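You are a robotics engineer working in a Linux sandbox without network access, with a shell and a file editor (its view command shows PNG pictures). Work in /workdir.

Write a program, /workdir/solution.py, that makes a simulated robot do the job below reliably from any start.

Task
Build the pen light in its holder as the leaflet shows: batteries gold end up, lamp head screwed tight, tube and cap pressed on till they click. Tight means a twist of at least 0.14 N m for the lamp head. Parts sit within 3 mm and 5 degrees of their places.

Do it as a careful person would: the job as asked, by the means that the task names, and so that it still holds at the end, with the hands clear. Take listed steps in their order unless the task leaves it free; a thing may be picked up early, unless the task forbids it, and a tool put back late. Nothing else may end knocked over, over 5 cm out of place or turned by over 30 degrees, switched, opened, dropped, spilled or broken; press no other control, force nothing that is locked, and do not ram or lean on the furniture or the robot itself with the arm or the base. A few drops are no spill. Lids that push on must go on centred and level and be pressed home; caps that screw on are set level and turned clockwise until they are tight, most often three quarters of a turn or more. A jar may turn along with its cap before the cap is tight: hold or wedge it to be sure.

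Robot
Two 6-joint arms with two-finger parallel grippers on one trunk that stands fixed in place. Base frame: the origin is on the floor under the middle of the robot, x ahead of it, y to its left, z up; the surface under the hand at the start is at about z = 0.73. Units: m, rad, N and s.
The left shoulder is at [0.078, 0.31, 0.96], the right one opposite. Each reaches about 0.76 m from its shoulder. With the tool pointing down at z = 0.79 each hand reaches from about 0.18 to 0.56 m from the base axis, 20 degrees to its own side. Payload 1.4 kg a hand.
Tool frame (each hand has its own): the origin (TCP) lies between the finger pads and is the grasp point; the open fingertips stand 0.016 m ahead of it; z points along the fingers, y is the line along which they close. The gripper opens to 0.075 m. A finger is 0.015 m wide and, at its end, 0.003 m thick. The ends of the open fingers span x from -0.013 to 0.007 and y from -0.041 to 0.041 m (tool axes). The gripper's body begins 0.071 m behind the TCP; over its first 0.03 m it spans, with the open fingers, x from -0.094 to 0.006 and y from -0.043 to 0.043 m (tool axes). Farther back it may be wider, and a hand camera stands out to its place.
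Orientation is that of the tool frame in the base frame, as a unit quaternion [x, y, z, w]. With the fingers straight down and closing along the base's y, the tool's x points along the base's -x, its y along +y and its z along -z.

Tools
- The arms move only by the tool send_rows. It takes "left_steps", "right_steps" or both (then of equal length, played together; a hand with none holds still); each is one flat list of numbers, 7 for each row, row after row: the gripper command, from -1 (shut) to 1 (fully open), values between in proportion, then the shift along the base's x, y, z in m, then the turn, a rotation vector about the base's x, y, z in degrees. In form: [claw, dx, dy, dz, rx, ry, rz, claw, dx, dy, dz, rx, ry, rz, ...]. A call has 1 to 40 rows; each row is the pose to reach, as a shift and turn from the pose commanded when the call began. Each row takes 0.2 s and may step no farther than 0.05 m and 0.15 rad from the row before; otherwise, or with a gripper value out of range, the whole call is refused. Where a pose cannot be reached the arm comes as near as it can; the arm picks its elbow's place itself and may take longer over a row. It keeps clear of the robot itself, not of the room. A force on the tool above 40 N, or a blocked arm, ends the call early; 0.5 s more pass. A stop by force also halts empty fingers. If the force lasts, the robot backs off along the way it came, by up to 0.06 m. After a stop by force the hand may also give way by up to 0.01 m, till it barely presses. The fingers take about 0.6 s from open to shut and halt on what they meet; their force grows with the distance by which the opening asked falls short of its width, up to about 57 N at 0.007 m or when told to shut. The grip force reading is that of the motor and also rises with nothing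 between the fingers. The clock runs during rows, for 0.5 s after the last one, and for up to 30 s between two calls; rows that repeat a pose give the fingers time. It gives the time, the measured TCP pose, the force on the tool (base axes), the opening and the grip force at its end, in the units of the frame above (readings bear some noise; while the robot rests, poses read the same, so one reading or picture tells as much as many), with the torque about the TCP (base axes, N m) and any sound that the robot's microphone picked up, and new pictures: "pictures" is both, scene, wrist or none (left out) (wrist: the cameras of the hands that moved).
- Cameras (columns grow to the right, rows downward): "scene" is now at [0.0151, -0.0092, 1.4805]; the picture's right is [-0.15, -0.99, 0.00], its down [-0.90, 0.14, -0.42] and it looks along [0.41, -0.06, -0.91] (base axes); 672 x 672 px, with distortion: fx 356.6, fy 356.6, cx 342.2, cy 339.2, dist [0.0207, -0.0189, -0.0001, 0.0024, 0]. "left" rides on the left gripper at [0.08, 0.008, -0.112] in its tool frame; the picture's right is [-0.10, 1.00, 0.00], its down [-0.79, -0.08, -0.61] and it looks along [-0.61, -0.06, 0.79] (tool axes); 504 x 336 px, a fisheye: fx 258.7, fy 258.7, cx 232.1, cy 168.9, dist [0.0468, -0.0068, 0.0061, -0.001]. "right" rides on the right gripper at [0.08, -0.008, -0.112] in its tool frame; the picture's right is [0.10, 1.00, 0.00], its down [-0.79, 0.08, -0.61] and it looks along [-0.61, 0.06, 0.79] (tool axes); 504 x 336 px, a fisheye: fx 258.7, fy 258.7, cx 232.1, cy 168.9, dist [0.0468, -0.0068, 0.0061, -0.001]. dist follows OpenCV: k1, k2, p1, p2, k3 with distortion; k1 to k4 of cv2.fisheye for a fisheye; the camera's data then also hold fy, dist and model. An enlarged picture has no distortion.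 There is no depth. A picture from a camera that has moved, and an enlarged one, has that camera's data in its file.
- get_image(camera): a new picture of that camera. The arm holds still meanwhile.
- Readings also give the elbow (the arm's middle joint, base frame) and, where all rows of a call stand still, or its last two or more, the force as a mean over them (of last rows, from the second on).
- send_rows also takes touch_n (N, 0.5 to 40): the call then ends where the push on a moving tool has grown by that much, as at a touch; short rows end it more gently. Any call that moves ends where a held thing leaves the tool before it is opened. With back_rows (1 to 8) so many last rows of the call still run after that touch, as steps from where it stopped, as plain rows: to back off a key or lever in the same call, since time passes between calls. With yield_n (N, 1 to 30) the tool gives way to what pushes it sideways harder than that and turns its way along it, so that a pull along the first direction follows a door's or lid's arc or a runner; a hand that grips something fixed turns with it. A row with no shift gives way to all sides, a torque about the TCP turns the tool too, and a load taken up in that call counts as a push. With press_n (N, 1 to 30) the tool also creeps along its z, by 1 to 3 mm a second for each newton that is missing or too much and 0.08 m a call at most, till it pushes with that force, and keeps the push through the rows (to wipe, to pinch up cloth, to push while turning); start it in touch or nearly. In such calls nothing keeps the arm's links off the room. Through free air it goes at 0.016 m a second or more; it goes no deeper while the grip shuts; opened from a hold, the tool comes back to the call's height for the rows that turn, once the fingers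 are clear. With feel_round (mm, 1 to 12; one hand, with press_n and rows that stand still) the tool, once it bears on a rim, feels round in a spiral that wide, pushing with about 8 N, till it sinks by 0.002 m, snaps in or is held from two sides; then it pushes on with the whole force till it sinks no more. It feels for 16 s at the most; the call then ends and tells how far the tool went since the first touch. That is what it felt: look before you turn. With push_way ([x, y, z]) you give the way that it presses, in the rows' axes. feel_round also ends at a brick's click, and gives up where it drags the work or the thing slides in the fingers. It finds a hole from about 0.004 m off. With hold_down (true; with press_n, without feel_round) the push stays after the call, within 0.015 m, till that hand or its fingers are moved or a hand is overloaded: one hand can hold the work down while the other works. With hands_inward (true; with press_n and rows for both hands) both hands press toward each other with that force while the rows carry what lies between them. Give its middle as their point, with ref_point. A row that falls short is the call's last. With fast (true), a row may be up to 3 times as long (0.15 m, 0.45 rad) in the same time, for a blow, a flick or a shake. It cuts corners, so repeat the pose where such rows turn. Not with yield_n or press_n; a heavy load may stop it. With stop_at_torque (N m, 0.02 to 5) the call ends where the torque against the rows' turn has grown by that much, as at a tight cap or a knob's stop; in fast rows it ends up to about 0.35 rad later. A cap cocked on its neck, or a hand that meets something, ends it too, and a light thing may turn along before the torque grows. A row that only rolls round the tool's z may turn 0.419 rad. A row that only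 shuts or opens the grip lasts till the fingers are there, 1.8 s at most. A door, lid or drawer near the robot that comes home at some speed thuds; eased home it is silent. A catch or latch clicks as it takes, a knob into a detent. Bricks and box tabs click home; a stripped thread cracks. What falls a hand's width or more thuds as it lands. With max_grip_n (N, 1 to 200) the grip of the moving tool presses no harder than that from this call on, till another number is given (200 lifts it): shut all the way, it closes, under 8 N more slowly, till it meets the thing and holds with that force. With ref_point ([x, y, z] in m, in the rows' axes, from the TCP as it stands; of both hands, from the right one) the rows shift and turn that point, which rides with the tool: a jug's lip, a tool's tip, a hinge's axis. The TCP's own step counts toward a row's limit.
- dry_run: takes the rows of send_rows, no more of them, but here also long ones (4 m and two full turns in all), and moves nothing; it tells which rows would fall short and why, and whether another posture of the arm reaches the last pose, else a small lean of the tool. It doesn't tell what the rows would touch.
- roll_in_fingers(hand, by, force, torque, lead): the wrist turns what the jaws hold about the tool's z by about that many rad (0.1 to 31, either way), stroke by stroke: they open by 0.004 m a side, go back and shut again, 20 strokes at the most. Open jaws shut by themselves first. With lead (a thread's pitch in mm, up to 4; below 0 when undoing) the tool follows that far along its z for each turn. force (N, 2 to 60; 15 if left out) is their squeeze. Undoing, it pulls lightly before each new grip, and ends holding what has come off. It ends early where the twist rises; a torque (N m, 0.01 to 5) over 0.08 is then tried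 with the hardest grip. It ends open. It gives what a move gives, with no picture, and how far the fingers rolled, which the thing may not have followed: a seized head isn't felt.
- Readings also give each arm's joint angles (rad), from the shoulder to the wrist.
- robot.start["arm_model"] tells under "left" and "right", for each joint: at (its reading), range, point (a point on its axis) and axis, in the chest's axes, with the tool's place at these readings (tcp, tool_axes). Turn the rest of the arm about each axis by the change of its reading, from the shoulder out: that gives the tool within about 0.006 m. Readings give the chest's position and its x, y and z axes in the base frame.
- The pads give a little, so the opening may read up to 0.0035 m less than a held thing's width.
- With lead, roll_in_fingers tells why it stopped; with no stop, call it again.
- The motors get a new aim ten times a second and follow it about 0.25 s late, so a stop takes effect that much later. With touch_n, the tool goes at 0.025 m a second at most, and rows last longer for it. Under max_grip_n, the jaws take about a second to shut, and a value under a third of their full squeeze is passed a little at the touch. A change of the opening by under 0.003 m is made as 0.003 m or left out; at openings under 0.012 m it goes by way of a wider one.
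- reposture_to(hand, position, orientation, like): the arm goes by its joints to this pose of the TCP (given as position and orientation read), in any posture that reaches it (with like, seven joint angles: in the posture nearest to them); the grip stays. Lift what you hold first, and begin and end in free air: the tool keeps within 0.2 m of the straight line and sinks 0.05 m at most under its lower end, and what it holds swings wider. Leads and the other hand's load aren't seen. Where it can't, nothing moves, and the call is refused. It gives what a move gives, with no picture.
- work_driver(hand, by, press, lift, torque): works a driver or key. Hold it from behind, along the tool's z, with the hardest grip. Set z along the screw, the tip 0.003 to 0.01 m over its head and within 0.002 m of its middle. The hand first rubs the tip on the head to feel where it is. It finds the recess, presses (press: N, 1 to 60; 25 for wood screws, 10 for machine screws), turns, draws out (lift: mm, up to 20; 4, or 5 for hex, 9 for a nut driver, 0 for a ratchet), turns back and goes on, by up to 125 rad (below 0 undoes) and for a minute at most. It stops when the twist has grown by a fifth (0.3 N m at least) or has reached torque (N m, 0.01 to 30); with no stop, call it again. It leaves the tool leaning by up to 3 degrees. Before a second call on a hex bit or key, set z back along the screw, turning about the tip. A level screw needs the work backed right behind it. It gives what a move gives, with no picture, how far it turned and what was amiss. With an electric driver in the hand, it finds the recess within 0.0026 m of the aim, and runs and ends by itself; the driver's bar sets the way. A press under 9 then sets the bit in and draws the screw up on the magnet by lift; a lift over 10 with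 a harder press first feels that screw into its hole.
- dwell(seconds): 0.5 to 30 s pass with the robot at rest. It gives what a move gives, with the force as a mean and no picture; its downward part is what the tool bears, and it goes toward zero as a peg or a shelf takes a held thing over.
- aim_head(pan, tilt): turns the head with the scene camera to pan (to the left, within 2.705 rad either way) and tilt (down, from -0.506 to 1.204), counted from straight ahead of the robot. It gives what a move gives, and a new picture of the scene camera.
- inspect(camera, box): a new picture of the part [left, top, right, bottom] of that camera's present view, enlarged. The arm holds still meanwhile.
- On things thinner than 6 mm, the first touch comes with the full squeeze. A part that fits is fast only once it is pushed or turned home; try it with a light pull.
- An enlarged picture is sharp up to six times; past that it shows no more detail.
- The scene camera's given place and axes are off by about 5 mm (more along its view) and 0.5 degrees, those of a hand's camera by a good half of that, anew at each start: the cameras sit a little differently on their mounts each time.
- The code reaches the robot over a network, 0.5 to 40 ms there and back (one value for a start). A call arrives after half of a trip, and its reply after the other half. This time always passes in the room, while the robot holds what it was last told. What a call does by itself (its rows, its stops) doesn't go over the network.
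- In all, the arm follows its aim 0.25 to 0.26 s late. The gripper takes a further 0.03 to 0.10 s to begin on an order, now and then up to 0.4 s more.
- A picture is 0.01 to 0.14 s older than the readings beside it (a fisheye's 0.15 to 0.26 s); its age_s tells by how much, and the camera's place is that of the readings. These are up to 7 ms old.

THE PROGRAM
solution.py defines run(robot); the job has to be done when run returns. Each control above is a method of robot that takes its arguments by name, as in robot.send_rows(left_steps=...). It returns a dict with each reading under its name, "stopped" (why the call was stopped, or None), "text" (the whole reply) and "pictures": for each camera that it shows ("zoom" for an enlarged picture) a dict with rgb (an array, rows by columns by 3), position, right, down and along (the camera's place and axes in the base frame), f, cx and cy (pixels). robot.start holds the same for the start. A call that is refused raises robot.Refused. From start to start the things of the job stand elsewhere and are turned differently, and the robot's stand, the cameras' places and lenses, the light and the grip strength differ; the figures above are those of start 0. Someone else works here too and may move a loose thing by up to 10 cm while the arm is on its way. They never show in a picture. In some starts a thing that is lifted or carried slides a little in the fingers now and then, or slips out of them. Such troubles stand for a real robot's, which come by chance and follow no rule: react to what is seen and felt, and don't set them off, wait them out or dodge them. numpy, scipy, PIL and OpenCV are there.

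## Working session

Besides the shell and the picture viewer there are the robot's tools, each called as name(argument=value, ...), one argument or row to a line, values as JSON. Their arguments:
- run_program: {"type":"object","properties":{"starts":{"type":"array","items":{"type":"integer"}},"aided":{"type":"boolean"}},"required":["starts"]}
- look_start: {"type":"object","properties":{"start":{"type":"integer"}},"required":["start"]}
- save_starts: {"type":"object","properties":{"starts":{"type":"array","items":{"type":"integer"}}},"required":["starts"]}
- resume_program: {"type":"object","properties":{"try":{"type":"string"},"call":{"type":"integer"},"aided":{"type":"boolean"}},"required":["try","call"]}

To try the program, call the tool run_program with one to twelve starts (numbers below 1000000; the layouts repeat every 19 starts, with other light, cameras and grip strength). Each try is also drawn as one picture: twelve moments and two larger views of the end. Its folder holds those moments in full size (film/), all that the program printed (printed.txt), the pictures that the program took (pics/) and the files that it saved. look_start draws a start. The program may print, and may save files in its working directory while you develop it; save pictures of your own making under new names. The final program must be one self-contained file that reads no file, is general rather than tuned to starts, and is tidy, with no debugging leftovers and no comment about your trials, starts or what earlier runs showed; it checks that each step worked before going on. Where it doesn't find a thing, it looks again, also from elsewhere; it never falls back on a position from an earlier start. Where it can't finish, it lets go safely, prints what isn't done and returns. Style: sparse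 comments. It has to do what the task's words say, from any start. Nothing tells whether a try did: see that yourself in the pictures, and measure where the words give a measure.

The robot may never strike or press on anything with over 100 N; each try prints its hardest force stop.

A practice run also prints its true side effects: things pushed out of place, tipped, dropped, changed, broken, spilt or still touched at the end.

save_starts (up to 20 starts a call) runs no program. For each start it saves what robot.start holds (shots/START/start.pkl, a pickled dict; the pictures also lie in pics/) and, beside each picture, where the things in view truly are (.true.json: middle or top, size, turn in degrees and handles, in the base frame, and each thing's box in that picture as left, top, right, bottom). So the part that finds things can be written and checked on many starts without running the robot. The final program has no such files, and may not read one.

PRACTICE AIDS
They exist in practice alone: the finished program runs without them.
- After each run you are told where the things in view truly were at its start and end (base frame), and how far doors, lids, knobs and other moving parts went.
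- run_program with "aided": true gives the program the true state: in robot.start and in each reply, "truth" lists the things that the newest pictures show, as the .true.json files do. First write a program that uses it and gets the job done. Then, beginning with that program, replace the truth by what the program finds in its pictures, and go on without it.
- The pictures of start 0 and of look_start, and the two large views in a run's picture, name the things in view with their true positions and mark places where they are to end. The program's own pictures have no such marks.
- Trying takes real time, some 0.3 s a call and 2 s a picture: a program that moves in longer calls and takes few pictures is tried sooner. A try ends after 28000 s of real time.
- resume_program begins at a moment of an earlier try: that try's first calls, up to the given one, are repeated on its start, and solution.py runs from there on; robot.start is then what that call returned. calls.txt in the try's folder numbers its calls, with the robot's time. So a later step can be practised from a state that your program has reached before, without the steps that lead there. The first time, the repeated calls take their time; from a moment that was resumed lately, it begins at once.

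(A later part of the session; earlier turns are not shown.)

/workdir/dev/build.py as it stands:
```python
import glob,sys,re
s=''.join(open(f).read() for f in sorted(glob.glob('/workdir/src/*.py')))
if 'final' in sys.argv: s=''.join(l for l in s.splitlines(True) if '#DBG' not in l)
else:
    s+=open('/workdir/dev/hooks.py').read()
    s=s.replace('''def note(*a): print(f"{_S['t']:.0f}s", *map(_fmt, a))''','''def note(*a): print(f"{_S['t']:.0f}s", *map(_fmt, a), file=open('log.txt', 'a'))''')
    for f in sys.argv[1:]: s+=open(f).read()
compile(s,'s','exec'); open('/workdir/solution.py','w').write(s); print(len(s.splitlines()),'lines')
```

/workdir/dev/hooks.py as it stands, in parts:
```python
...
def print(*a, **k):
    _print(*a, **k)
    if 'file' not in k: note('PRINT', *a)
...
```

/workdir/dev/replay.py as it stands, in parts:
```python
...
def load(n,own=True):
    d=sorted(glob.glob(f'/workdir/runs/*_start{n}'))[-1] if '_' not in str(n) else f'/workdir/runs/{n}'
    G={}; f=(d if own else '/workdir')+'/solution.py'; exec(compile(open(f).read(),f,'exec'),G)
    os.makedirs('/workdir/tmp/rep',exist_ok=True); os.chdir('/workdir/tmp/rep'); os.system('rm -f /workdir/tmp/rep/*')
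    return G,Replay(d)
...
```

run_program(
  starts=[57,58,59,60,61,62,63,64,65,66,67,68],
  aided=true,
)

```text
start 57: the program ran to its end; ended at 2093 s after 993 calls; force stops 0; side effects: none; picture: runs/077_start57/film.png
truly, at the start (base frame, m): slim battery middle [0.447, 0.026, 0.757], turned -97.0 degrees; slim battery middle [0.443, -0.014, 0.757], turned -97.0 degrees; slim battery middle [0.438, -0.054, 0.757], turned -97.0 degrees; pink liner middle [0.33, -0.195, 0.78], turned -147.0 degrees; lamp head middle [0.513, 0.167, 0.748], turned -172.0 degrees; clear tube middle [0.607, 0.007, 0.747], turned 142.0 degrees; end cap middle [0.674, -0.224, 0.739], turned -150.0 degrees; battery block middle [0.443, -0.014, 0.739], turned -97.0 degrees; pen light grip middle [0.535, -0.15, 0.777], turned -90.0 degrees; blue liner middle [0.49, -0.38, 0.79], turned -90.0 degrees; small parcel middle [0.555, 0.32, 0.76], turned -6.0 degrees; peg block middle [0.535, -0.38, 0.744], turned -90.0 degrees
truly, at the end (base frame, m): slim battery middle [0.544, -0.149, 0.803], turned -109.0 degrees; slim battery middle [0.531, -0.143, 0.803], turned -115.0 degrees; slim battery middle [0.531, -0.157, 0.803], turned -114.0 degrees; pink liner middle [0.534, -0.149, 0.89], turned -170.0 degrees; lamp head middle [0.535, -0.15, 0.827], turned 164.0 degrees; clear tube middle [0.535, -0.15, 0.889], turned 127.0 degrees; end cap middle [0.535, -0.15, 0.942], turned -134.0 degrees; blue liner middle [0.49, -0.38, 0.79], turned -90.0 degrees; peg block middle [0.535, -0.38, 0.744], turned -90.0 degrees; small parcel middle [0.555, 0.32, 0.76], turned -6.0 degrees; pen light grip middle [0.535, -0.15, 0.777], turned -90.0 degrees; small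 parcel middle [0.575, -0.63, 0.76], turned 7.0 degrees
The pen light is built.

start 58: the program ran to its end; ended at 1896 s after 907 calls; force stops 0; side effects: none; picture: runs/077_start58/film.png
truly, at the start (base frame, m): slim battery middle [0.383, 0.116, 0.757], turned -73.0 degrees; slim battery middle [0.394, 0.077, 0.757], turned -73.0 degrees; slim battery middle [0.406, 0.039, 0.757], turned -73.0 degrees; pink liner middle [0.563, -0.323, 0.78], turned 175.0 degrees; lamp head middle [0.523, 0.13, 0.748], turned -32.0 degrees; clear tube middle [0.548, -0.12, 0.747], turned -70.0 degrees; end cap middle [0.399, -0.115, 0.739], turned -66.0 degrees; blue liner middle [0.49, -0.23, 0.79], turned -90.0 degrees; small parcel middle [0.575, -0.48, 0.76], turned 7.0 degrees; small parcel middle [0.555, 0.47, 0.76], turned -6.0 degrees; peg block middle [0.535, -0.23, 0.744], turned -90.0 degrees
truly, at the end (base frame, m): slim battery middle [0.544, 0.0, 0.803], turned -94.0 degrees; slim battery middle [0.531, 0.006, 0.803], turned -79.0 degrees; slim battery middle [0.531, -0.007, 0.803], turned -76.0 degrees; pink liner middle [0.535, -0.001, 0.89], turned -165.0 degrees; lamp head middle [0.535, 0.0, 0.827], turned -45.0 degrees; clear tube middle [0.535, 0.0, 0.889], turned 105.0 degrees; end cap middle [0.535, 0.0, 0.942], turned -42.0 degrees; blue liner middle [0.49, -0.23, 0.79], turned -90.0 degrees; small parcel middle [0.555, 0.47, 0.76], turned -6.0 degrees; small parcel middle [0.575, -0.48, 0.76], turned 7.0 degrees; peg block middle [0.535, -0.23, 0.744], turned -90.0 degrees; battery block middle [0.396, 0.077, 0.739], turned -73.0 degrees
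The pen light is built.

start 59: the program ran to its end; ended at 1686 s after 813 calls; force stops 0; side effects: none; picture: runs/077_start59/film.png
truly, at the start (base frame, m): slim battery middle [0.459, 0.2, 0.757], turned -81.0 degrees; slim battery middle [0.466, 0.16, 0.757], turned -81.0 degrees; slim battery middle [0.472, 0.121, 0.757], turned -81.0 degrees; pink liner middle [0.642, -0.197, 0.78], turned 102.0 degrees; lamp head middle [0.639, 0.11, 0.748], turned 146.0 degrees; clear tube middle [0.551, 0.131, 0.747], turned 11.0 degrees; end cap middle [0.363, 0.077, 0.739], turned 20.0 degrees; battery block middle [0.466, 0.16, 0.739], turned -81.0 degrees; blue liner middle [0.49, -0.23, 0.79], turned -90.0 degrees; pen light grip middle [0.535, 0.0, 0.777], turned -90.0 degrees; peg block middle [0.535, -0.23, 0.744], turned -90.0 degrees; small parcel middle [0.555, 0.47, 0.76], turned -6.0 degrees
truly, at the end (base frame, m): slim battery middle [0.543, 0.001, 0.803], turned -86.0 degrees; slim battery middle [0.532, 0.007, 0.803], turned -99.0 degrees; slim battery middle [0.532, -0.008, 0.803], turned -71.0 degrees; pink liner middle [0.536, 0.0, 0.89], turned 159.0 degrees; lamp head middle [0.535, 0.0, 0.827], turned 140.0 degrees; clear tube middle [0.535, 0.0, 0.889], turned 129.0 degrees; end cap middle [0.535, 0.0, 0.942], turned 29.0 degrees; blue liner middle [0.49, -0.23, 0.79], turned -90.0 degrees; small parcel middle [0.555, 0.47, 0.76], turned -6.0 degrees; battery block middle [0.467, 0.158, 0.739], turned -82.0 degrees; small parcel middle [0.575, -0.48, 0.76], turned 7.0 degrees; peg block middle [0.535, -0.23, 0.744], turned -90.0 degrees
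The pen light is built.

start 60: the program ran to its end; ended at 1832 s after 868 calls; force stops 0; side effects: none; picture: runs/077_start60/film.png
truly, at the start (base frame, m): slim battery middle [0.572, 0.236, 0.757], turned -89.0 degrees; slim battery middle [0.573, 0.196, 0.757], turned -89.0 degrees; slim battery middle [0.573, 0.156, 0.757], turned -89.0 degrees; pink liner middle [0.479, -0.014, 0.78], turned -27.0 degrees; lamp head middle [0.503, 0.329, 0.748], turned 38.0 degrees; clear tube middle [0.657, 0.064, 0.747], turned -73.0 degrees; end cap middle [0.474, 0.166, 0.739], turned -147.0 degrees; blue liner middle [0.54, -0.23, 0.79], turned -90.0 degrees; battery block middle [0.573, 0.196, 0.739], turned -89.0 degrees; small parcel middle [0.625, -0.48, 0.76], turned 7.0 degrees; peg block middle [0.585, -0.23, 0.744], turned -90.0 degrees; pen light grip middle [0.585, 0.0, 0.777], turned -90.0 degrees
truly, at the end (base frame, m): slim battery middle [0.593, 0.001, 0.803], turned -109.0 degrees; slim battery middle [0.582, -0.008, 0.803], turned -104.0 degrees; slim battery middle [0.58, 0.006, 0.803], turned -110.0 degrees; pink liner middle [0.584, 0.0, 0.89], turned -20.0 degrees; lamp head middle [0.585, 0.0, 0.827], turned 4.0 degrees; clear tube middle [0.585, 0.0, 0.889], turned -81.0 degrees; end cap middle [0.585, 0.0, 0.942], turned -171.0 degrees; blue liner middle [0.54, -0.23, 0.79], turned -90.0 degrees; small parcel middle [0.605, 0.47, 0.76], turned -6.0 degrees; small parcel middle [0.625, -0.48, 0.76], turned 7.0 degrees; battery block middle [0.574, 0.198, 0.739], turned -89.0 degrees; peg block middle [0.585, -0.23, 0.744], turned -90.0 degrees
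The pen light is built.

start 61: the program ran to its end; ended at 1423 s after 671 calls; force stops 0; side effects: none; picture: runs/077_start61/film.png
truly, at the start (base frame, m): slim battery middle [0.523, 0.167, 0.757], turned -111.0 degrees; slim battery middle [0.508, 0.129, 0.757], turned -111.0 degrees; slim battery middle [0.494, 0.092, 0.757], turned -111.0 degrees; pink liner middle [0.463, -0.112, 0.78], turned 161.0 degrees; lamp head middle [0.35, 0.032, 0.748], turned -29.0 degrees; clear tube middle [0.654, -0.235, 0.747], turned -174.0 degrees; end cap middle [0.365, -0.198, 0.739], turned -150.0 degrees; blue liner middle [0.49, -0.28, 0.79], turned -90.0 degrees; small parcel middle [0.555, 0.42, 0.76], turned -6.0 degrees; small parcel middle [0.575, -0.53, 0.76], turned 7.0 degrees; peg block middle [0.535, -0.28, 0.744], turned -90.0 degrees
truly, at the end (base frame, m): slim battery middle [0.531, -0.043, 0.803], turned -102.0 degrees; slim battery middle [0.542, -0.049, 0.803], turned -95.0 degrees; pink liner middle [0.535, -0.049, 0.89], turned 166.0 degrees; lamp head middle [0.535, -0.05, 0.827], turned -54.0 degrees; clear tube middle [0.535, -0.05, 0.889], turned 138.0 degrees; end cap middle [0.535, -0.05, 0.942], turned -126.0 degrees; blue liner middle [0.49, -0.28, 0.79], turned -90.0 degrees; small parcel middle [0.555, 0.42, 0.76], turned -6.0 degrees; peg block middle [0.535, -0.28, 0.744], turned -90.0 degrees; small parcel middle [0.575, -0.53, 0.76], turned 7.0 degrees; battery block middle [0.509, 0.128, 0.739], turned -111.0 degrees
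Looking again: the lamp head is not where it was.
The pen light is built.

start 62: the program ran to its end; ended at 1766 s after 861 calls; force stops 0; side effects: none; picture: runs/077_start62/film.png
truly, at the start (base frame, m): slim battery middle [0.558, 0.211, 0.757], turned -98.0 degrees; slim battery middle [0.552, 0.171, 0.757], turned -98.0 degrees; slim battery middle [0.547, 0.132, 0.757], turned -98.0 degrees; pink liner middle [0.506, -0.054, 0.78], turned 3.0 degrees; lamp head middle [0.534, 0.05, 0.748], turned 77.0 degrees; clear tube middle [0.617, -0.145, 0.747], turned 94.0 degrees; end cap middle [0.469, -0.107, 0.739], turned 176.0 degrees; blue liner middle [0.54, -0.28, 0.79], turned -90.0 degrees; small parcel middle [0.605, 0.42, 0.76], turned -6.0 degrees; small parcel middle [0.625, -0.53, 0.76], turned 7.0 degrees; peg block middle [0.585, -0.28, 0.744], turned -90.0 degrees
truly, at the end (base frame, m): pink liner middle [0.584, -0.051, 0.89], turned 3.0 degrees; lamp head middle [0.585, -0.05, 0.827], turned 73.0 degrees; clear tube middle [0.585, -0.05, 0.889], turned 154.0 degrees; end cap middle [0.585, -0.05, 0.942], turned -171.0 degrees; blue liner middle [0.54, -0.28, 0.79], turned -90.0 degrees; small parcel middle [0.605, 0.42, 0.76], turned -6.0 degrees; peg block middle [0.585, -0.28, 0.744], turned -90.0 degrees; battery block middle [0.554, 0.17, 0.739], turned -98.0 degrees; small parcel middle [0.625, -0.53, 0.76], turned 7.0 degrees
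Looking again: the clear tube is not where it was.
The pen light is built.

start 63: the program ran to its end; ended at 1577 s after 761 calls; force stops 0; side effects: none; picture: runs/077_start63/film.png
truly, at the start (base frame, m): slim battery middle [0.445, 0.035, 0.757], turned -106.0 degrees; slim battery middle [0.433, -0.004, 0.757], turned -106.0 degrees; slim battery middle [0.422, -0.042, 0.757], turned -106.0 degrees; pink liner middle [0.637, -0.171, 0.78], turned -16.0 degrees; lamp head middle [0.532, 0.059, 0.748], turned 177.0 degrees; clear tube middle [0.33, -0.217, 0.747], turned -133.0 degrees; end cap middle [0.479, -0.166, 0.739], turned -155.0 degrees; battery block middle [0.433, -0.004, 0.739], turned -106.0 degrees; blue liner middle [0.49, -0.33, 0.79], turned -90.0 degrees; pen light grip middle [0.535, -0.1, 0.777], turned -90.0 degrees; peg block middle [0.535, -0.33, 0.744], turned -90.0 degrees; small parcel middle [0.555, 0.37, 0.76], turned -6.0 degrees
truly, at the end (base frame, m): slim battery middle [0.53, -0.106, 0.803], turned -129.0 degrees; slim battery middle [0.53, -0.093, 0.803], turned -128.0 degrees; slim battery middle [0.543, -0.099, 0.803], turned -94.0 degrees; pink liner middle [0.534, -0.1, 0.89], turned 7.0 degrees; lamp head middle [0.535, -0.1, 0.827], turned 167.0 degrees; clear tube middle [0.535, -0.1, 0.889], turned 123.0 degrees; end cap middle [0.535, -0.1, 0.942], turned 164.0 degrees; blue liner middle [0.49, -0.33, 0.79], turned -90.0 degrees; peg block middle [0.535, -0.33, 0.744], turned -90.0 degrees; small parcel middle [0.555, 0.37, 0.76], turned -6.0 degrees; small parcel middle [0.575, -0.58, 0.76], turned 7.0 degrees; pen light grip middle [0.535, -0.1, 0.777], turned -90.0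 degrees
The pen light is built.

start 64: the program ran to its end; ended at 1253 s after 587 calls; force stops 0; side effects: none; picture: runs/077_start64/film.png
truly, at the start (base frame, m): slim battery middle [0.47, 0.151, 0.757], turned -71.0 degrees; slim battery middle [0.483, 0.113, 0.757], turned -71.0 degrees; slim battery middle [0.495, 0.075, 0.757], turned -71.0 degrees; pink liner middle [0.656, -0.353, 0.78], turned -45.0 degrees; lamp head middle [0.518, -0.232, 0.748], turned 158.0 degrees; clear tube middle [0.41, -0.223, 0.747], turned -66.0 degrees; end cap middle [0.583, 0.03, 0.739], turned -114.0 degrees; blue liner middle [0.49, -0.33, 0.79], turned -90.0 degrees; peg block middle [0.535, -0.33, 0.744], turned -90.0 degrees; small parcel middle [0.555, 0.37, 0.76], turned -6.0 degrees; small parcel middle [0.575, -0.58, 0.76], turned 7.0 degrees
truly, at the end (base frame, m): slim battery middle [0.543, -0.099, 0.803], turned -108.0 degrees; slim battery middle [0.53, -0.094, 0.803], turned -70.0 degrees; slim battery middle [0.532, -0.107, 0.803], turned -71.0 degrees; pink liner middle [0.535, -0.098, 0.89], turned -24.0 degrees; lamp head middle [0.535, -0.1, 0.827], turned 170.0 degrees; clear tube middle [0.535, -0.1, 0.889], turned -144.0 degrees; end cap middle [0.535, -0.1, 0.942], turned -122.0 degrees; blue liner middle [0.49, -0.33, 0.79], turned -90.0 degrees; small parcel middle [0.555, 0.37, 0.76], turned -6.0 degrees; peg block middle [0.535, -0.33, 0.744], turned -90.0 degrees; battery block middle [0.483, 0.11, 0.739], turned -73.0 degrees; small parcel middle [0.575, -0.58, 0.76], turned 7.0 degrees; pen light grip middle [0.535, -0.1, 0.777], turned -90.0 degrees
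The pen light is built.

start 65: the program ran to its end; ended at 1784 s after 844 calls; force stops 0; side effects: none; picture: runs/077_start65/film.png
truly, at the start (base frame, m): slim battery middle [0.399, 0.156, 0.757], turned -52.0 degrees; slim battery middle [0.423, 0.125, 0.757], turned -52.0 degrees; slim battery middle [0.448, 0.093, 0.757], turned -52.0 degrees; pink liner middle [0.685, -0.092, 0.78], turned 57.0 degrees; lamp head middle [0.623, -0.203, 0.748], turned 30.0 degrees; clear tube middle [0.483, -0.172, 0.747], turned 175.0 degrees; end cap middle [0.413, -0.019, 0.739], turned 171.0 degrees; battery block middle [0.423, 0.125, 0.739], turned -52.0 degrees; blue liner middle [0.49, -0.28, 0.79], turned -90.0 degrees; pen light grip middle [0.535, -0.05, 0.777], turned -90.0 degrees; small parcel middle [0.575, -0.53, 0.76], turned 7.0 degrees; peg block middle [0.535, -0.28, 0.744], turned -90.0 degrees; small parcel middle [0.555, 0.42, 0.76], turned -6.0 degrees
truly, at the end (base frame, m): slim battery middle [0.543, -0.052, 0.803], turned -71.0 degrees; slim battery middle [0.529, -0.044, 0.803], turned -57.0 degrees; slim battery middle [0.532, -0.056, 0.803], turned -69.0 degrees; pink liner middle [0.536, -0.05, 0.89], turned 68.0 degrees; lamp head middle [0.535, -0.05, 0.827], turned 54.0 degrees; clear tube middle [0.535, -0.05, 0.889], turned 96.0 degrees; end cap middle [0.535, -0.05, 0.942], turned -165.0 degrees; blue liner middle [0.49, -0.28, 0.79], turned -90.0 degrees; small parcel middle [0.555, 0.42, 0.76], turned -6.0 degrees; peg block middle [0.535, -0.28, 0.744], turned -90.0 degrees; battery block middle [0.424, 0.121, 0.739], turned -53.0 degrees; small parcel middle [0.575, -0.53, 0.76], turned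 7.0 degrees
The pen light is built.

start 66: the program ran to its end; ended at 1726 s after 817 calls; force stops 0; side effects: none; picture: runs/077_start66/film.png
truly, at the start (base frame, m): slim battery middle [0.553, 0.285, 0.757], turned -82.0 degrees; slim battery middle [0.559, 0.245, 0.757], turned -82.0 degrees; slim battery middle [0.564, 0.205, 0.757], turned -82.0 degrees; pink liner middle [0.574, -0.061, 0.78], turned -4.0 degrees; lamp head middle [0.503, 0.137, 0.748], turned -97.0 degrees; clear tube middle [0.649, -0.049, 0.747], turned -157.0 degrees; end cap middle [0.55, -0.305, 0.739], turned 17.0 degrees; small parcel middle [0.575, -0.43, 0.76], turned 7.0 degrees; blue liner middle [0.49, -0.18, 0.79], turned -90.0 degrees; small parcel middle [0.555, 0.52, 0.76], turned -6.0 degrees; peg block middle [0.535, -0.18, 0.744], turned -90.0 degrees
truly, at the end (base frame, m): pink liner middle [0.536, 0.049, 0.89], turned -10.0 degrees; lamp head middle [0.535, 0.05, 0.827], turned -103.0 degrees; clear tube middle [0.535, 0.05, 0.889], turned 142.0 degrees; end cap middle [0.535, 0.05, 0.942], turned 78.0 degrees; blue liner middle [0.49, -0.18, 0.79], turned -90.0 degrees; small parcel middle [0.575, -0.43, 0.76], turned 7.0 degrees; small parcel middle [0.555, 0.52, 0.76], turned -6.0 degrees; battery block middle [0.558, 0.245, 0.739], turned -82.0 degrees; peg block middle [0.535, -0.18, 0.744], turned -90.0 degrees
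Looking again: the clear tube is not where it was.
The pen light is built.

start 67: the program ran to its end; ended at 1283 s after 596 calls; force stops 0; side effects: none; picture: runs/077_start67/film.png
truly, at the start (base frame, m): slim battery middle [0.476, 0.083, 0.757], turned -124.0 degrees; slim battery middle [0.453, 0.05, 0.757], turned -124.0 degrees; slim battery middle [0.431, 0.017, 0.757], turned -124.0 degrees; pink liner middle [0.465, -0.112, 0.78], turned 31.0 degrees; lamp head middle [0.687, 0.029, 0.748], turned 9.0 degrees; clear tube middle [0.655, -0.085, 0.747], turned 23.0 degrees; end cap middle [0.463, -0.254, 0.739], turned 160.0 degrees; pen light grip middle [0.535, -0.15, 0.777], turned -90.0 degrees; blue liner middle [0.49, -0.38, 0.79], turned -90.0 degrees; battery block middle [0.453, 0.05, 0.739], turned -124.0 degrees; small parcel middle [0.555, 0.32, 0.76], turned -6.0 degrees; peg block middle [0.535, -0.38, 0.744], turned -90.0 degrees
truly, at the end (base frame, m): slim battery middle [0.53, -0.156, 0.803], turned -146.0 degrees; slim battery middle [0.53, -0.144, 0.803], turned -150.0 degrees; slim battery middle [0.543, -0.149, 0.803], turned -154.0 degrees; pink liner middle [0.536, -0.151, 0.89], turned 61.0 degrees; lamp head middle [0.535, -0.15, 0.827], turned -7.0 degrees; clear tube middle [0.535, -0.15, 0.889], turned 158.0 degrees; end cap middle [0.535, -0.15, 0.942], turned 173.0 degrees; blue liner middle [0.49, -0.38, 0.79], turned -90.0 degrees; peg block middle [0.535, -0.38, 0.744], turned -90.0 degrees; small parcel middle [0.555, 0.32, 0.76], turned -6.0 degrees; pen light grip middle [0.535, -0.15, 0.777], turned -90.0 degrees; small parcel middle [0.575, -0.63, 0.76], turned 7.0 degrees
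The pen light is built.

start 68: the program ran to its end; ended at 1636 s after 784 calls; force stops 0; side effects: none; picture: runs/077_start68/film.png
truly, at the start (base frame, m): slim battery middle [0.467, 0.094, 0.757], turned -84.0 degrees; slim battery middle [0.471, 0.054, 0.757], turned -84.0 degrees; slim battery middle [0.475, 0.014, 0.757], turned -84.0 degrees; pink liner middle [0.331, -0.199, 0.78], turned -33.0 degrees; lamp head middle [0.642, -0.092, 0.748], turned -157.0 degrees; clear tube middle [0.501, -0.072, 0.747], turned -72.0 degrees; end cap middle [0.432, -0.221, 0.739], turned 120.0 degrees; blue liner middle [0.49, -0.38, 0.79], turned -90.0 degrees; pen light grip middle [0.535, -0.15, 0.777], turned -90.0 degrees; peg block middle [0.535, -0.38, 0.744], turned -90.0 degrees; small parcel middle [0.555, 0.32, 0.76], turned -6.0 degrees; battery block middle [0.471, 0.054, 0.739], turned -84.0 degrees
truly, at the end (base frame, m): slim battery middle [0.543, -0.151, 0.803], turned -100.0 degrees; slim battery middle [0.533, -0.158, 0.803], turned -100.0 degrees; slim battery middle [0.532, -0.144, 0.803], turned -104.0 degrees; pink liner middle [0.535, -0.15, 0.89], turned -1.0 degrees; lamp head middle [0.535, -0.15, 0.827], turned 161.0 degrees; clear tube middle [0.535, -0.15, 0.889], turned 157.0 degrees; end cap middle [0.535, -0.15, 0.942], turned 133.0 degrees; blue liner middle [0.49, -0.38, 0.79], turned -90.0 degrees; peg block middle [0.535, -0.38, 0.744], turned -90.0 degrees; small parcel middle [0.555, 0.32, 0.76], turned -6.0 degrees; pen light grip middle [0.535, -0.15, 0.777], turned -90.0 degrees; small parcel middle [0.575, -0.63, 0.76], turned 7.0 degrees
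The pen light is built.
```

```bash
cd /workdir && for r in runs/077_*; do echo -n "$r: "; grep -E "twist 35" $r/log.txt | tail -1 | cut -c1-50 | tr '\n' ' '; echo -n " heard: "; grep -o -i -E "heard[^|]*" $r/log.txt | cut -c1-40 | sort | uniq -c | tr '\n' ';'; echo; done; grep -B1 -A1 -E "twist 35" runs/077_start64/log.txt | cut -c1-260 | tail -8; python3 dev/build.py final; sed -n 1,300p solution.py
```

```text
runs/077_start57: 891s twist 35 0.36 37.0mm [3.9 -1.1 3.1]  heard:       2 heard: snap;
runs/077_start58: 786s twist 35 0.76 36.5mm [-0.8 -0.3 -4.3]  heard:       2 heard: snap;
runs/077_start59: 725s twist 35 0.42 36.9mm [-0.6 -0.5 -0.5]  heard:       2 heard: snap;
runs/077_start60: 748s twist 35 0.64 37.0mm [-0.8 -0.2 -0.8]  heard:       2 heard: snap;
runs/077_start61: 737s twist 35 0.47 37.0mm [0.2 1.0 0.7]  heard:       2 heard: snap;
runs/077_start62: 708s twist 35 0.34 36.4mm [0.1 -2.0 -3.8]  heard:       2 heard: snap;
runs/077_start63: 682s twist 35 0.34 36.4mm [-0.0 0.7 -1.6]  heard:       2 heard: snap;
runs/077_start64: 693s twist 35 0.59 36.4mm [1.8 0.4 1.9]  heard:       1 heard: snap;      1 heard: snap ;
runs/077_start65: 761s twist 35 0.50 36.6mm [-1.5 0.9 0.0]  heard:       2 heard: snap;
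runs/077_start66: 680s twist 35 0.46 37.2mm [1.6 0.5 0.6]  heard:       2 heard: snap;
runs/077_start67: 697s twist 35 0.45 36.8mm [0.2 -0.6 0.9]  heard:       2 heard: snap;
runs/077_start68: 720s twist 35 0.47 36.5mm [-0.4 -2.6 -4.0]  heard:       2 heard: snap;
660s twist 20 0.25 37.4mm [-0.3 1.8 -2.3]
676s twist 35 0.10 36.4mm [1.7 0.9 1.8]
681s twist 35 0.30 36.4mm [1.8 0.7 2.0]
686s twist 35 0.25 36.4mm [1.5 0.5 1.9]
693s twist 35 0.59 36.4mm [1.8 0.4 1.9]
706s    v49 l grip 0.97/145 0.94/103 [1.3 0.6 -0.9]  
1855 lines
"""Builds the pen light in its holder: batteries, lamp head, tube, liner, cap.

Parts are found by fitting their outlines to pictures, and each fit also refines the calibration of the arms
and cameras. One hand sets a part in while both hands' cameras watch. Each step is checked, and done again
from a fresh look if it went wrong.
"""

from collections import namedtuple
from contextlib import contextmanager, suppress
from functools import lru_cache

import cv2
import numpy as np
from scipy import ndimage
from scipy.spatial import ConvexHull
from scipy.spatial.transform import Rotation

UP = np.array([0.0, 0.0, 1.0])
TABLE = 0.73
SIDES = ("left", "right")


# ---------------------------------------------------------------- geometry

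def unit(v):
    return v / np.maximum(np.linalg.norm(v, axis=-1, keepdims=True), 1e-12)


def norm(v):
    return np.linalg.norm(v, axis=-1)


def exp_rot(v):
    return cv2.Rodrigues(np.asarray(v, float))[0]


def log_rot(R):
    return Rotation.from_matrix(R).as_rotvec()


def pose(p=(0, 0, 0), R=None):
    T = np.eye(4)
    T[:3, 3] = p
    if R is not None:
        T[:3, :3] = R
    return T


def inv(T):
    return pose(-T[:3, :3].T @ T[:3, 3], T[:3, :3].T)


def apply(T, points):
    return np.asarray(points, float) @ T[:3, :3].T + T[:3, 3]


def moved(T, step):
    """T shifted by step[:3] and turned about its own origin by step[3:], in outer axes."""
    turn = exp_rot(step[3:]) if len(step) == 6 else np.eye(3)
    return pose(T[:3, 3] + step[:3], turn @ T[:3, :3])


def gap(T, goal):
    return np.r_[goal[:3, 3] - T[:3, 3], log_rot(goal[:3, :3] @ T[:3, :3].T)]


def spin(degrees):
    return pose(R=exp_rot(np.radians(degrees) * UP))


def raised(T, height):
    return pose(height * UP) @ T


def tool_axes(heading, tilt):
    """Jaws level, fingers leaning from straight down by tilt toward heading (degrees)."""
    angles = np.stack(np.broadcast_arrays(heading, 180.0 - np.asarray(tilt)), -1)
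    return Rotation.from_euler("ZY", angles, degrees=True).as_matrix()


# ---------------------------------------------------------------- arm model

SHOULDER = {"left": np.array([0.06, 0.3, 0.96]), "right": np.array([0.06, -0.3, 0.96])}
UPPER_ARM, FOREARM, BEND, WRIST = 0.264, np.hypot(0.245, 0.06), np.arctan2(0.06, 0.245), 0.074
WRIST_TO_TCP = np.array([0.044, 0.0, 0.1663])
Q_LOW = np.array([-2.5, -1.536, BEND + 0.14, -1.536, -1.536, -2.059])  # a straight elbow may flip over
Q_HIGH = np.array([2.5, 2.059, 3.054, 1.536, 1.536, 2.059])


def wrist_pose(side, T):
    """For one or many tool poses, the pose of the link that carries the hand, with z along it and y level."""
    W = T @ pose(-WRIST_TO_TCP)
    level = unit(np.cross(UP, W[..., :3, 3] - SHOULDER[side]))
    across = unit(np.cross(level, T[..., :3, 2]))
    W[..., :3, :3] = np.stack([across, level, np.cross(across, level)], -1)
    return W


def joints_for(side, T):
    """Joint angles for one or many tool poses; nan where out of reach."""
    x, z = T[..., :3, 0], T[..., :3, 2]
    across, level, link, wrist = np.moveaxis(wrist_pose(side, T)[..., :3, :], -1, 0)
    wrist, out = wrist - SHOULDER[side], np.cross(level, UP)
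    pitch = np.arctan2((z * out).sum(-1), z[..., 2]) % (2 * np.pi)
    reach = wrist - WRIST * link - 0.02 * out
    c = ((reach ** 2).sum(-1) - UPPER_ARM ** 2 - FOREARM ** 2) / (2 * UPPER_ARM * FOREARM)
    elbow = np.arccos(np.where(np.abs(c) <= 1, c, np.nan))
    lift = np.arctan2((reach * out).sum(-1), reach[..., 2])
    lift = lift - np.arctan2(FOREARM * np.sin(elbow), UPPER_ARM + FOREARM * c)
    swing = np.arcsin(np.clip((z * level).sum(-1), -1, 1))
    roll = np.arctan2((x * np.cross(z, across)).sum(-1), (x * across).sum(-1))
    yaw = np.arctan2(out[..., 1], out[..., 0])
    return np.stack([yaw, lift, elbow + BEND, pitch - lift - elbow - BEND, swing, roll], -1)


def chain(side, q):
    """The tool pose, a point on each joint axis, and those axes."""
    out = np.array([np.cos(q[0]), np.sin(q[0]), 0.0])
    level = np.array([-out[1], out[0], 0.0])

    def lean(angle):
        return out * np.sin(angle) + UP * np.cos(angle)

    pitch = q[1] + q[2] + q[3]
    links = [SHOULDER[side], 0.02 * out, UPPER_ARM * lean(q[1]),
             FOREARM * lean(q[1] + q[2] - BEND), WRIST * lean(pitch), np.zeros(3)]
    points = np.cumsum(links, 0)
    across = lean(pitch + np.pi / 2)
    z = lean(pitch) * np.cos(q[4]) + level * np.sin(q[4])
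    x = across * np.cos(q[5]) + np.cross(z, across) * np.sin(q[5])
    R = np.stack([x, np.cross(z, x), z], 1)
    return pose(points[5] + R @ WRIST_TO_TCP, R), points, np.array([UP, level, level, level, -across, z])


def tool_pose(side, q):
    return chain(side, q)[0]


def jacobian(side, q):
    T, points, axes = chain(side, q)
    return np.r_[np.cross(axes, T[:3, 3] - points).T, axes.T]


# ---------------------------------------------------------------- shapes

# How the colour changes on crossing an edge inward, and how much any other change counts.
NONE, ANY, LIGHT, DARK, RED, GREEN, GOLD, GLASS = range(8)
CUES = np.array([[0, 0, 0], [0, 0, 0], [0.3, 0.4, 0.3], [-0.3, -0.4, -0.3], [1, -1.1, 0],
                 [-1, 1.05, 0], [0.7, 0, -1], [-0.6, 0, 0.7]], np.float32)
LENIENCY = np.array([0, 0.6, 0, 0, 0, 0, 0, 0.4], np.float32)


def ring(radius, z, half_side=0.0, count=48):
    angle = (np.arange(count) + 0.5) * 2 * np.pi / count
    way = np.c_[np.cos(angle), np.sin(angle)]
    return np.c_[way * radius + np.sign(way) * half_side, np.full(count, z)]


def rect(x0, x1, y0, y1, z):
    return np.array([[x1, y1, z], [x0, y1, z], [x0, y0, z], [x1, y0, z]], float)


class Shape:
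    """Sampled edges and convex pieces of a rigid thing. Measures are given in mm."""

    def __init__(self, opaque=True):
        self.opaque = opaque
        self.edges = np.zeros((0, 7, 3))  # point, tangent, two normals, two inward ways, three cues
        self.pieces, self.tinted, self.hulls = [], [], []

    @property
    def corners(self):
        return np.concatenate(self.pieces)

    def solid(self, points, tinted=True):
        """A convex piece; a tinted one has the colour by which the thing is found."""
        points = np.reshape(points, (-1, 3)) / 1000.0
        self.hulls.append(np.unique(ConvexHull(points).equations.round(6), axis=0))
        self.pieces.append(points)
        self.tinted.append(tinted)
        return self

    def loft(self, rings, cues, creases=None, spacing=0.002):
        """A skin over the rings: a silhouette cue for each band, and cues for rings seen face on."""
        rings = np.array(rings) / 1000.0
        after = np.roll(rings, -1, 1)
        middle = (rings[:-1] + rings[1:] + after[:-1] + after[1:]) / 4
        normal = unit(np.cross(after[1:] - rings[:-1], rings[1:] - after[:-1]))
        rows = [self.edges]

        def add(a, b, middles, normals, marks):
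            tangent = unit(b - a)
            ways = [unit(np.cross(tangent, np.cross(m - a, tangent))) for m in middles]
            counts = np.maximum(np.round(norm(b - a) / spacing), 1).astype(int) * any(marks)
            share = np.concatenate([(np.arange(n) + 0.5) / max(n, 1) for n in counts])
            row = np.repeat(np.stack([a, tangent, *normals, *ways, a * 0 + marks], 1), counts, 0)
            row[:, 0] += share[:, None] * np.repeat(b - a, counts, 0)
            rows.append(row)

        for k, cue in enumerate(cues):
            if rings[k + 1, 0, 2] != rings[k, 0, 2]:
                add(rings[k], rings[k + 1], (middle[k], np.roll(middle[k], 1, 0)),
                    (normal[k], np.roll(normal[k], 1, 0)), (cue, cue, NONE))
            if k:
                add(rings[k], after[k], middle[k - 1:k + 1], normal[k - 1:k + 1],
                    (cues[k - 1], cue, (creases or {}).get(k, NONE)))
        self.edges = np.concatenate(rows)
        return self

    def lathe(self, profile, cues, creases=None):
        return self.loft([ring(r, z) for r, z in profile], cues, creases)

    def drum(self, radius, low, high, tinted=True):
        return self.solid([ring(radius, low, count=24), ring(radius, high, count=24)], tinted)

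    def box(self, x0, x1, y0, y1, low, high, cue):
        x, y = (x0 + x1) / 2, (y0 + y1) / 2
        walls = [rect(x0, x1, y0, y1, low), rect(x0, x1, y0, y1, high)]
        rings = [rect(x, x, y, y, low), *walls, rect(x, x, y, y, high)]
        return self.loft(rings, [cue] * 3, spacing=0.003).solid(walls)

    def outline(self, eye):
        """Points, tangents, inward ways and cues of the edges that face the eye."""
        e = self.edges
        ray = eye - e[:, 0]
        one, two = (ray * e[:, 2]).sum(1) > 0, (ray * e[:, 3]).sum(1) > 0
        cue = np.select([one & two, one, two], [e[:, 6, 2], e[:, 6, 0], e[:, 6, 1]], NONE).astype(int)
        inward = np.where(one[:, None], e[:, 4], e[:, 5])
        inward = np.where((one & two)[:, None], inward, -unit(e[:, 2] + e[:, 3]))
        keep = cue != NONE
        return e[keep, 0], e[keep, 1], inward[keep], cue[keep]

    def hides(self, eye, points, margin):
        hidden = np.zeros(len(points), bool)
        for planes in self.hulls * self.opaque:
            start = planes[:, :3] @ eye + planes[:, 3] - margin
            slope = (points - eye) @ planes[:, :3].T + 1e-12
            at = -start / slope
            enter = np.where(slope < 0, at, 0).max(1, initial=0)
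            hidden |= (enter > 0) & (enter < np.where(slope > 0, at, 1).min(1, initial=1))
        return hidden

    def distance(self, points):
        return np.min([(points @ planes[:, :3].T + planes[:, 3]).max(-1) for planes in self.hulls], 0)

    def cloud(self, spacing):
        """Points that fill the shape, among them its corners."""
        share = np.linspace(0, 0.5, 5)[:, None, None, None]
        points = np.concatenate([(share * p + (1 - share) * p[:, None]).reshape(-1, 3) for p in self.pieces])
        spaced = np.unique(np.round(points / spacing), axis=0, return_index=True)[1]
        return np.unique(np.r_[self.corners, points[spaced]], axis=0)


class Body:
    """A shape, or a bare frame, posed in its parent or else in the base frame."""

    kind = None

    def __init__(self, shape, T, parent=None):
        self.shape, self.T, self.parent = shape, T, parent

    @property
    def world(self):
        return self.parent.world @ self.T if self.parent else self.T

    @property
    def middle(self):
        corners = self.shape.corners
        return apply(self.world, (corners.min(0) + corners.max(0)) / 2)

    @property
    def radius(self):
        return norm(np.ptp(self.shape.corners, axis=0)) / 2

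    def nudge(self, step):
        self.T = moved(self.T, step)

    def lineage(self):
        return [self] + (self.parent.lineage() if self.parent else [])

    def attach(self, parent):
        self.T, self.parent = inv(parent.world) @ self.world if parent else self.world, parent


# ---------------------------------------------------------------- the things of the job

def holder_shape():
    return Shape().box(-30, 30, -30, 30, 0, 36, DARK).box(-11.7, 11.7, -52, 52, 0, 4, DARK)


def battery_shape():
    profile = [(0, 0), (5.15, 0), (5.15, 31), (5.15, 43.6), (0, 43.6)]
    shape = Shape().lathe(profile, [GREEN, GREEN, GOLD, GOLD], {2: GREEN})
    return shape.drum(5.15, 0, 31).drum(5.15, 29, 43.6, False)


def grip_shape():
    body = [ring(7.5, -55, 10.5, 24), ring(7.5, -13.5, 10.5, 24), ring(6, -12, 10.5, 24)]
    neck = [(15.55, -12), (15.55, -4), (15.3, -3), (15.3, 0), (13.5, 0), (0, 0)]
    return (Shape().loft(body + [ring(0, -12, 0, 24)], [ANY] * 3).solid(body, False)
```

```bash
cd /workdir && cat > dev/an19.py <<'EOF'
import pickle,sys,glob
for d in sorted(sum([glob.glob(f'runs/{r}_*') for r in sys.argv[1:]],[])):
    f=open(d+'/replies.pkl','rb'); pickle.load(f); out=[]
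    while True:
        try: n,k,r=pickle.load(f)
        except EOFError: break
        if 'stop_at_torque' in k:
            side='left' if 'left_steps' in k else 'right'
            s=r['stopped'] or ''
            out.append(f"{'T' if k['stop_at_torque']>.2 else ''}{r[side+'_ft_torque'][2]:.2f}{'!' if 'torque' in s else 'B' if s else ''}")
    print(d[5:], ' '.join(out))
EOF
python3 dev/an19.py 077 073
```

```text
073_start45 0.08 0.07 0.09 0.08 0.05 0.06 0.07 0.08 0.06 0.07 0.05 0.09 0.05 0.25 T0.27 T0.29 T0.31 T0.29 T0.55
073_start46 0.10 0.03 0.06 0.06 0.07 0.08 0.07 0.05 0.05 0.05 0.04 0.07 0.06 0.25 T0.17 T0.27 T0.28 T0.30 T0.39
073_start47 0.01 0.09 0.11 0.07 0.08 0.08 0.06 0.03 0.08 0.09 0.10 0.06 0.10 0.40 T0.29 T0.53
073_start48 0.06 0.06 0.08 0.07 0.07 0.06 0.07 0.10 0.07 0.05 0.05 0.06 0.07 0.28 T0.12 T0.29 T0.28 T0.39
073_start49 0.10 0.07 0.09 0.06 0.08 0.10 0.12 0.09 0.06 0.07 0.10 0.09 0.08 0.28 T0.22 T0.23 T0.33
073_start50 0.06 0.05 0.06 0.02 0.08 0.04 0.07 0.05 0.05 0.05 0.03 0.03 0.08 0.29 T0.17 T0.36
073_start51 0.04 0.10 0.11 0.07 0.10 0.07 0.08 0.07 0.06 0.08 0.06 0.05 0.06 0.22! T0.23 T0.39
073_start52 0.14 0.06 0.07 0.06 0.09 0.09 0.08 0.09 0.07 0.10 0.05 0.06 0.04 0.26 T0.18 T0.30 T0.40
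073_start53 0.10 0.09 0.10 0.06 0.07 0.07 0.10 0.12 0.08 0.09 0.09 0.07 0.07 0.19! T0.28 T0.27 T0.32 T0.79
073_start54 0.10 0.08 0.10 0.08 0.07 0.08 0.11 0.08 0.12 0.10 0.10 0.04 0.06 0.32 T0.29 T0.31 T0.36
073_start55 0.06 0.09 0.06 0.04 0.06 0.05 0.08 0.08 0.06 0.09 0.05 0.06 0.06 0.31 T0.21 T0.30 T0.28 T0.37
073_start56 0.07 0.06 0.09 0.09 0.08 0.07 0.06 0.05 0.05 0.08 0.10 0.09 0.07 0.30 T0.09 T0.32 T0.63
077_start57 0.06 0.06 0.06 0.10 -0.10! T0.03 T0.06 T0.06 T0.05 T0.03 T0.07 T0.09 0.13 0.09 0.12 0.10 0.09 -0.01! T0.07 T0.09 T0.10 T0.10 T0.09 T0.02 T0.04 0.12 0.09 0.08 -0.03! T0.19 T0.21 T0.25 T0.27 T0.32 T0.36
077_start58 0.07 0.08 0.09 0.09 0.05 0.08 0.06 0.10 0.09 0.11 0.06 0.05 0.04 0.22 T0.20 T0.20 T0.26 T0.29 T0.25 T0.76
077_start59 0.09 0.08 0.05 0.06 0.02 0.05 0.05 0.07 0.04 0.10 0.06 0.07 0.09 -0.02! T0.23 T0.42
077_start60 0.03 0.09 0.07 0.07 0.04 0.11 0.12 0.07 0.11 0.06 0.09 0.09 0.11 0.30 T0.27 T0.30 T0.64
077_start61 0.05 0.10 0.08 0.06 0.07 0.09 0.09 0.07 0.04 0.06 0.06 0.06 0.10 0.30 T0.26 T0.47
077_start62 0.08 0.08 0.08 0.09 0.05 0.08 0.06 0.07 0.08 0.09 0.05 0.06 0.05 0.09! T0.19 T0.27 T0.29 T0.34
077_start63 0.08 0.07 0.04 0.10 0.07 0.09 0.08 0.08 0.08 0.09 0.06 0.10 0.07 0.29 T0.34
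077_start64 0.08 0.07 0.10 0.08 0.08 0.09 0.05 0.05 0.06 0.03 0.09 0.06 0.09 0.25 T0.10 T0.30 T0.25 T0.59
077_start65 0.10 0.05 0.09 0.08 0.08 0.07 0.08 0.06 0.10 0.07 0.09 0.04 0.09 0.30 T0.24 T0.50
077_start66 0.07 0.07 0.08 0.11 0.06 0.09 0.09 0.04 0.07 0.05 0.05 0.05 0.07 0.30 T0.26 T0.46
077_start67 0.06 0.05 0.08 0.06 0.10 0.06 0.05 0.07 0.03 0.09 0.07 0.04 0.06 0.38 T0.23 T0.45
077_start68 0.06 0.09 0.04 0.10 0.09 0.07 0.07 0.06 0.09 0.09 0.08 0.08 0.06 0.46 T0.26 T0.47
```

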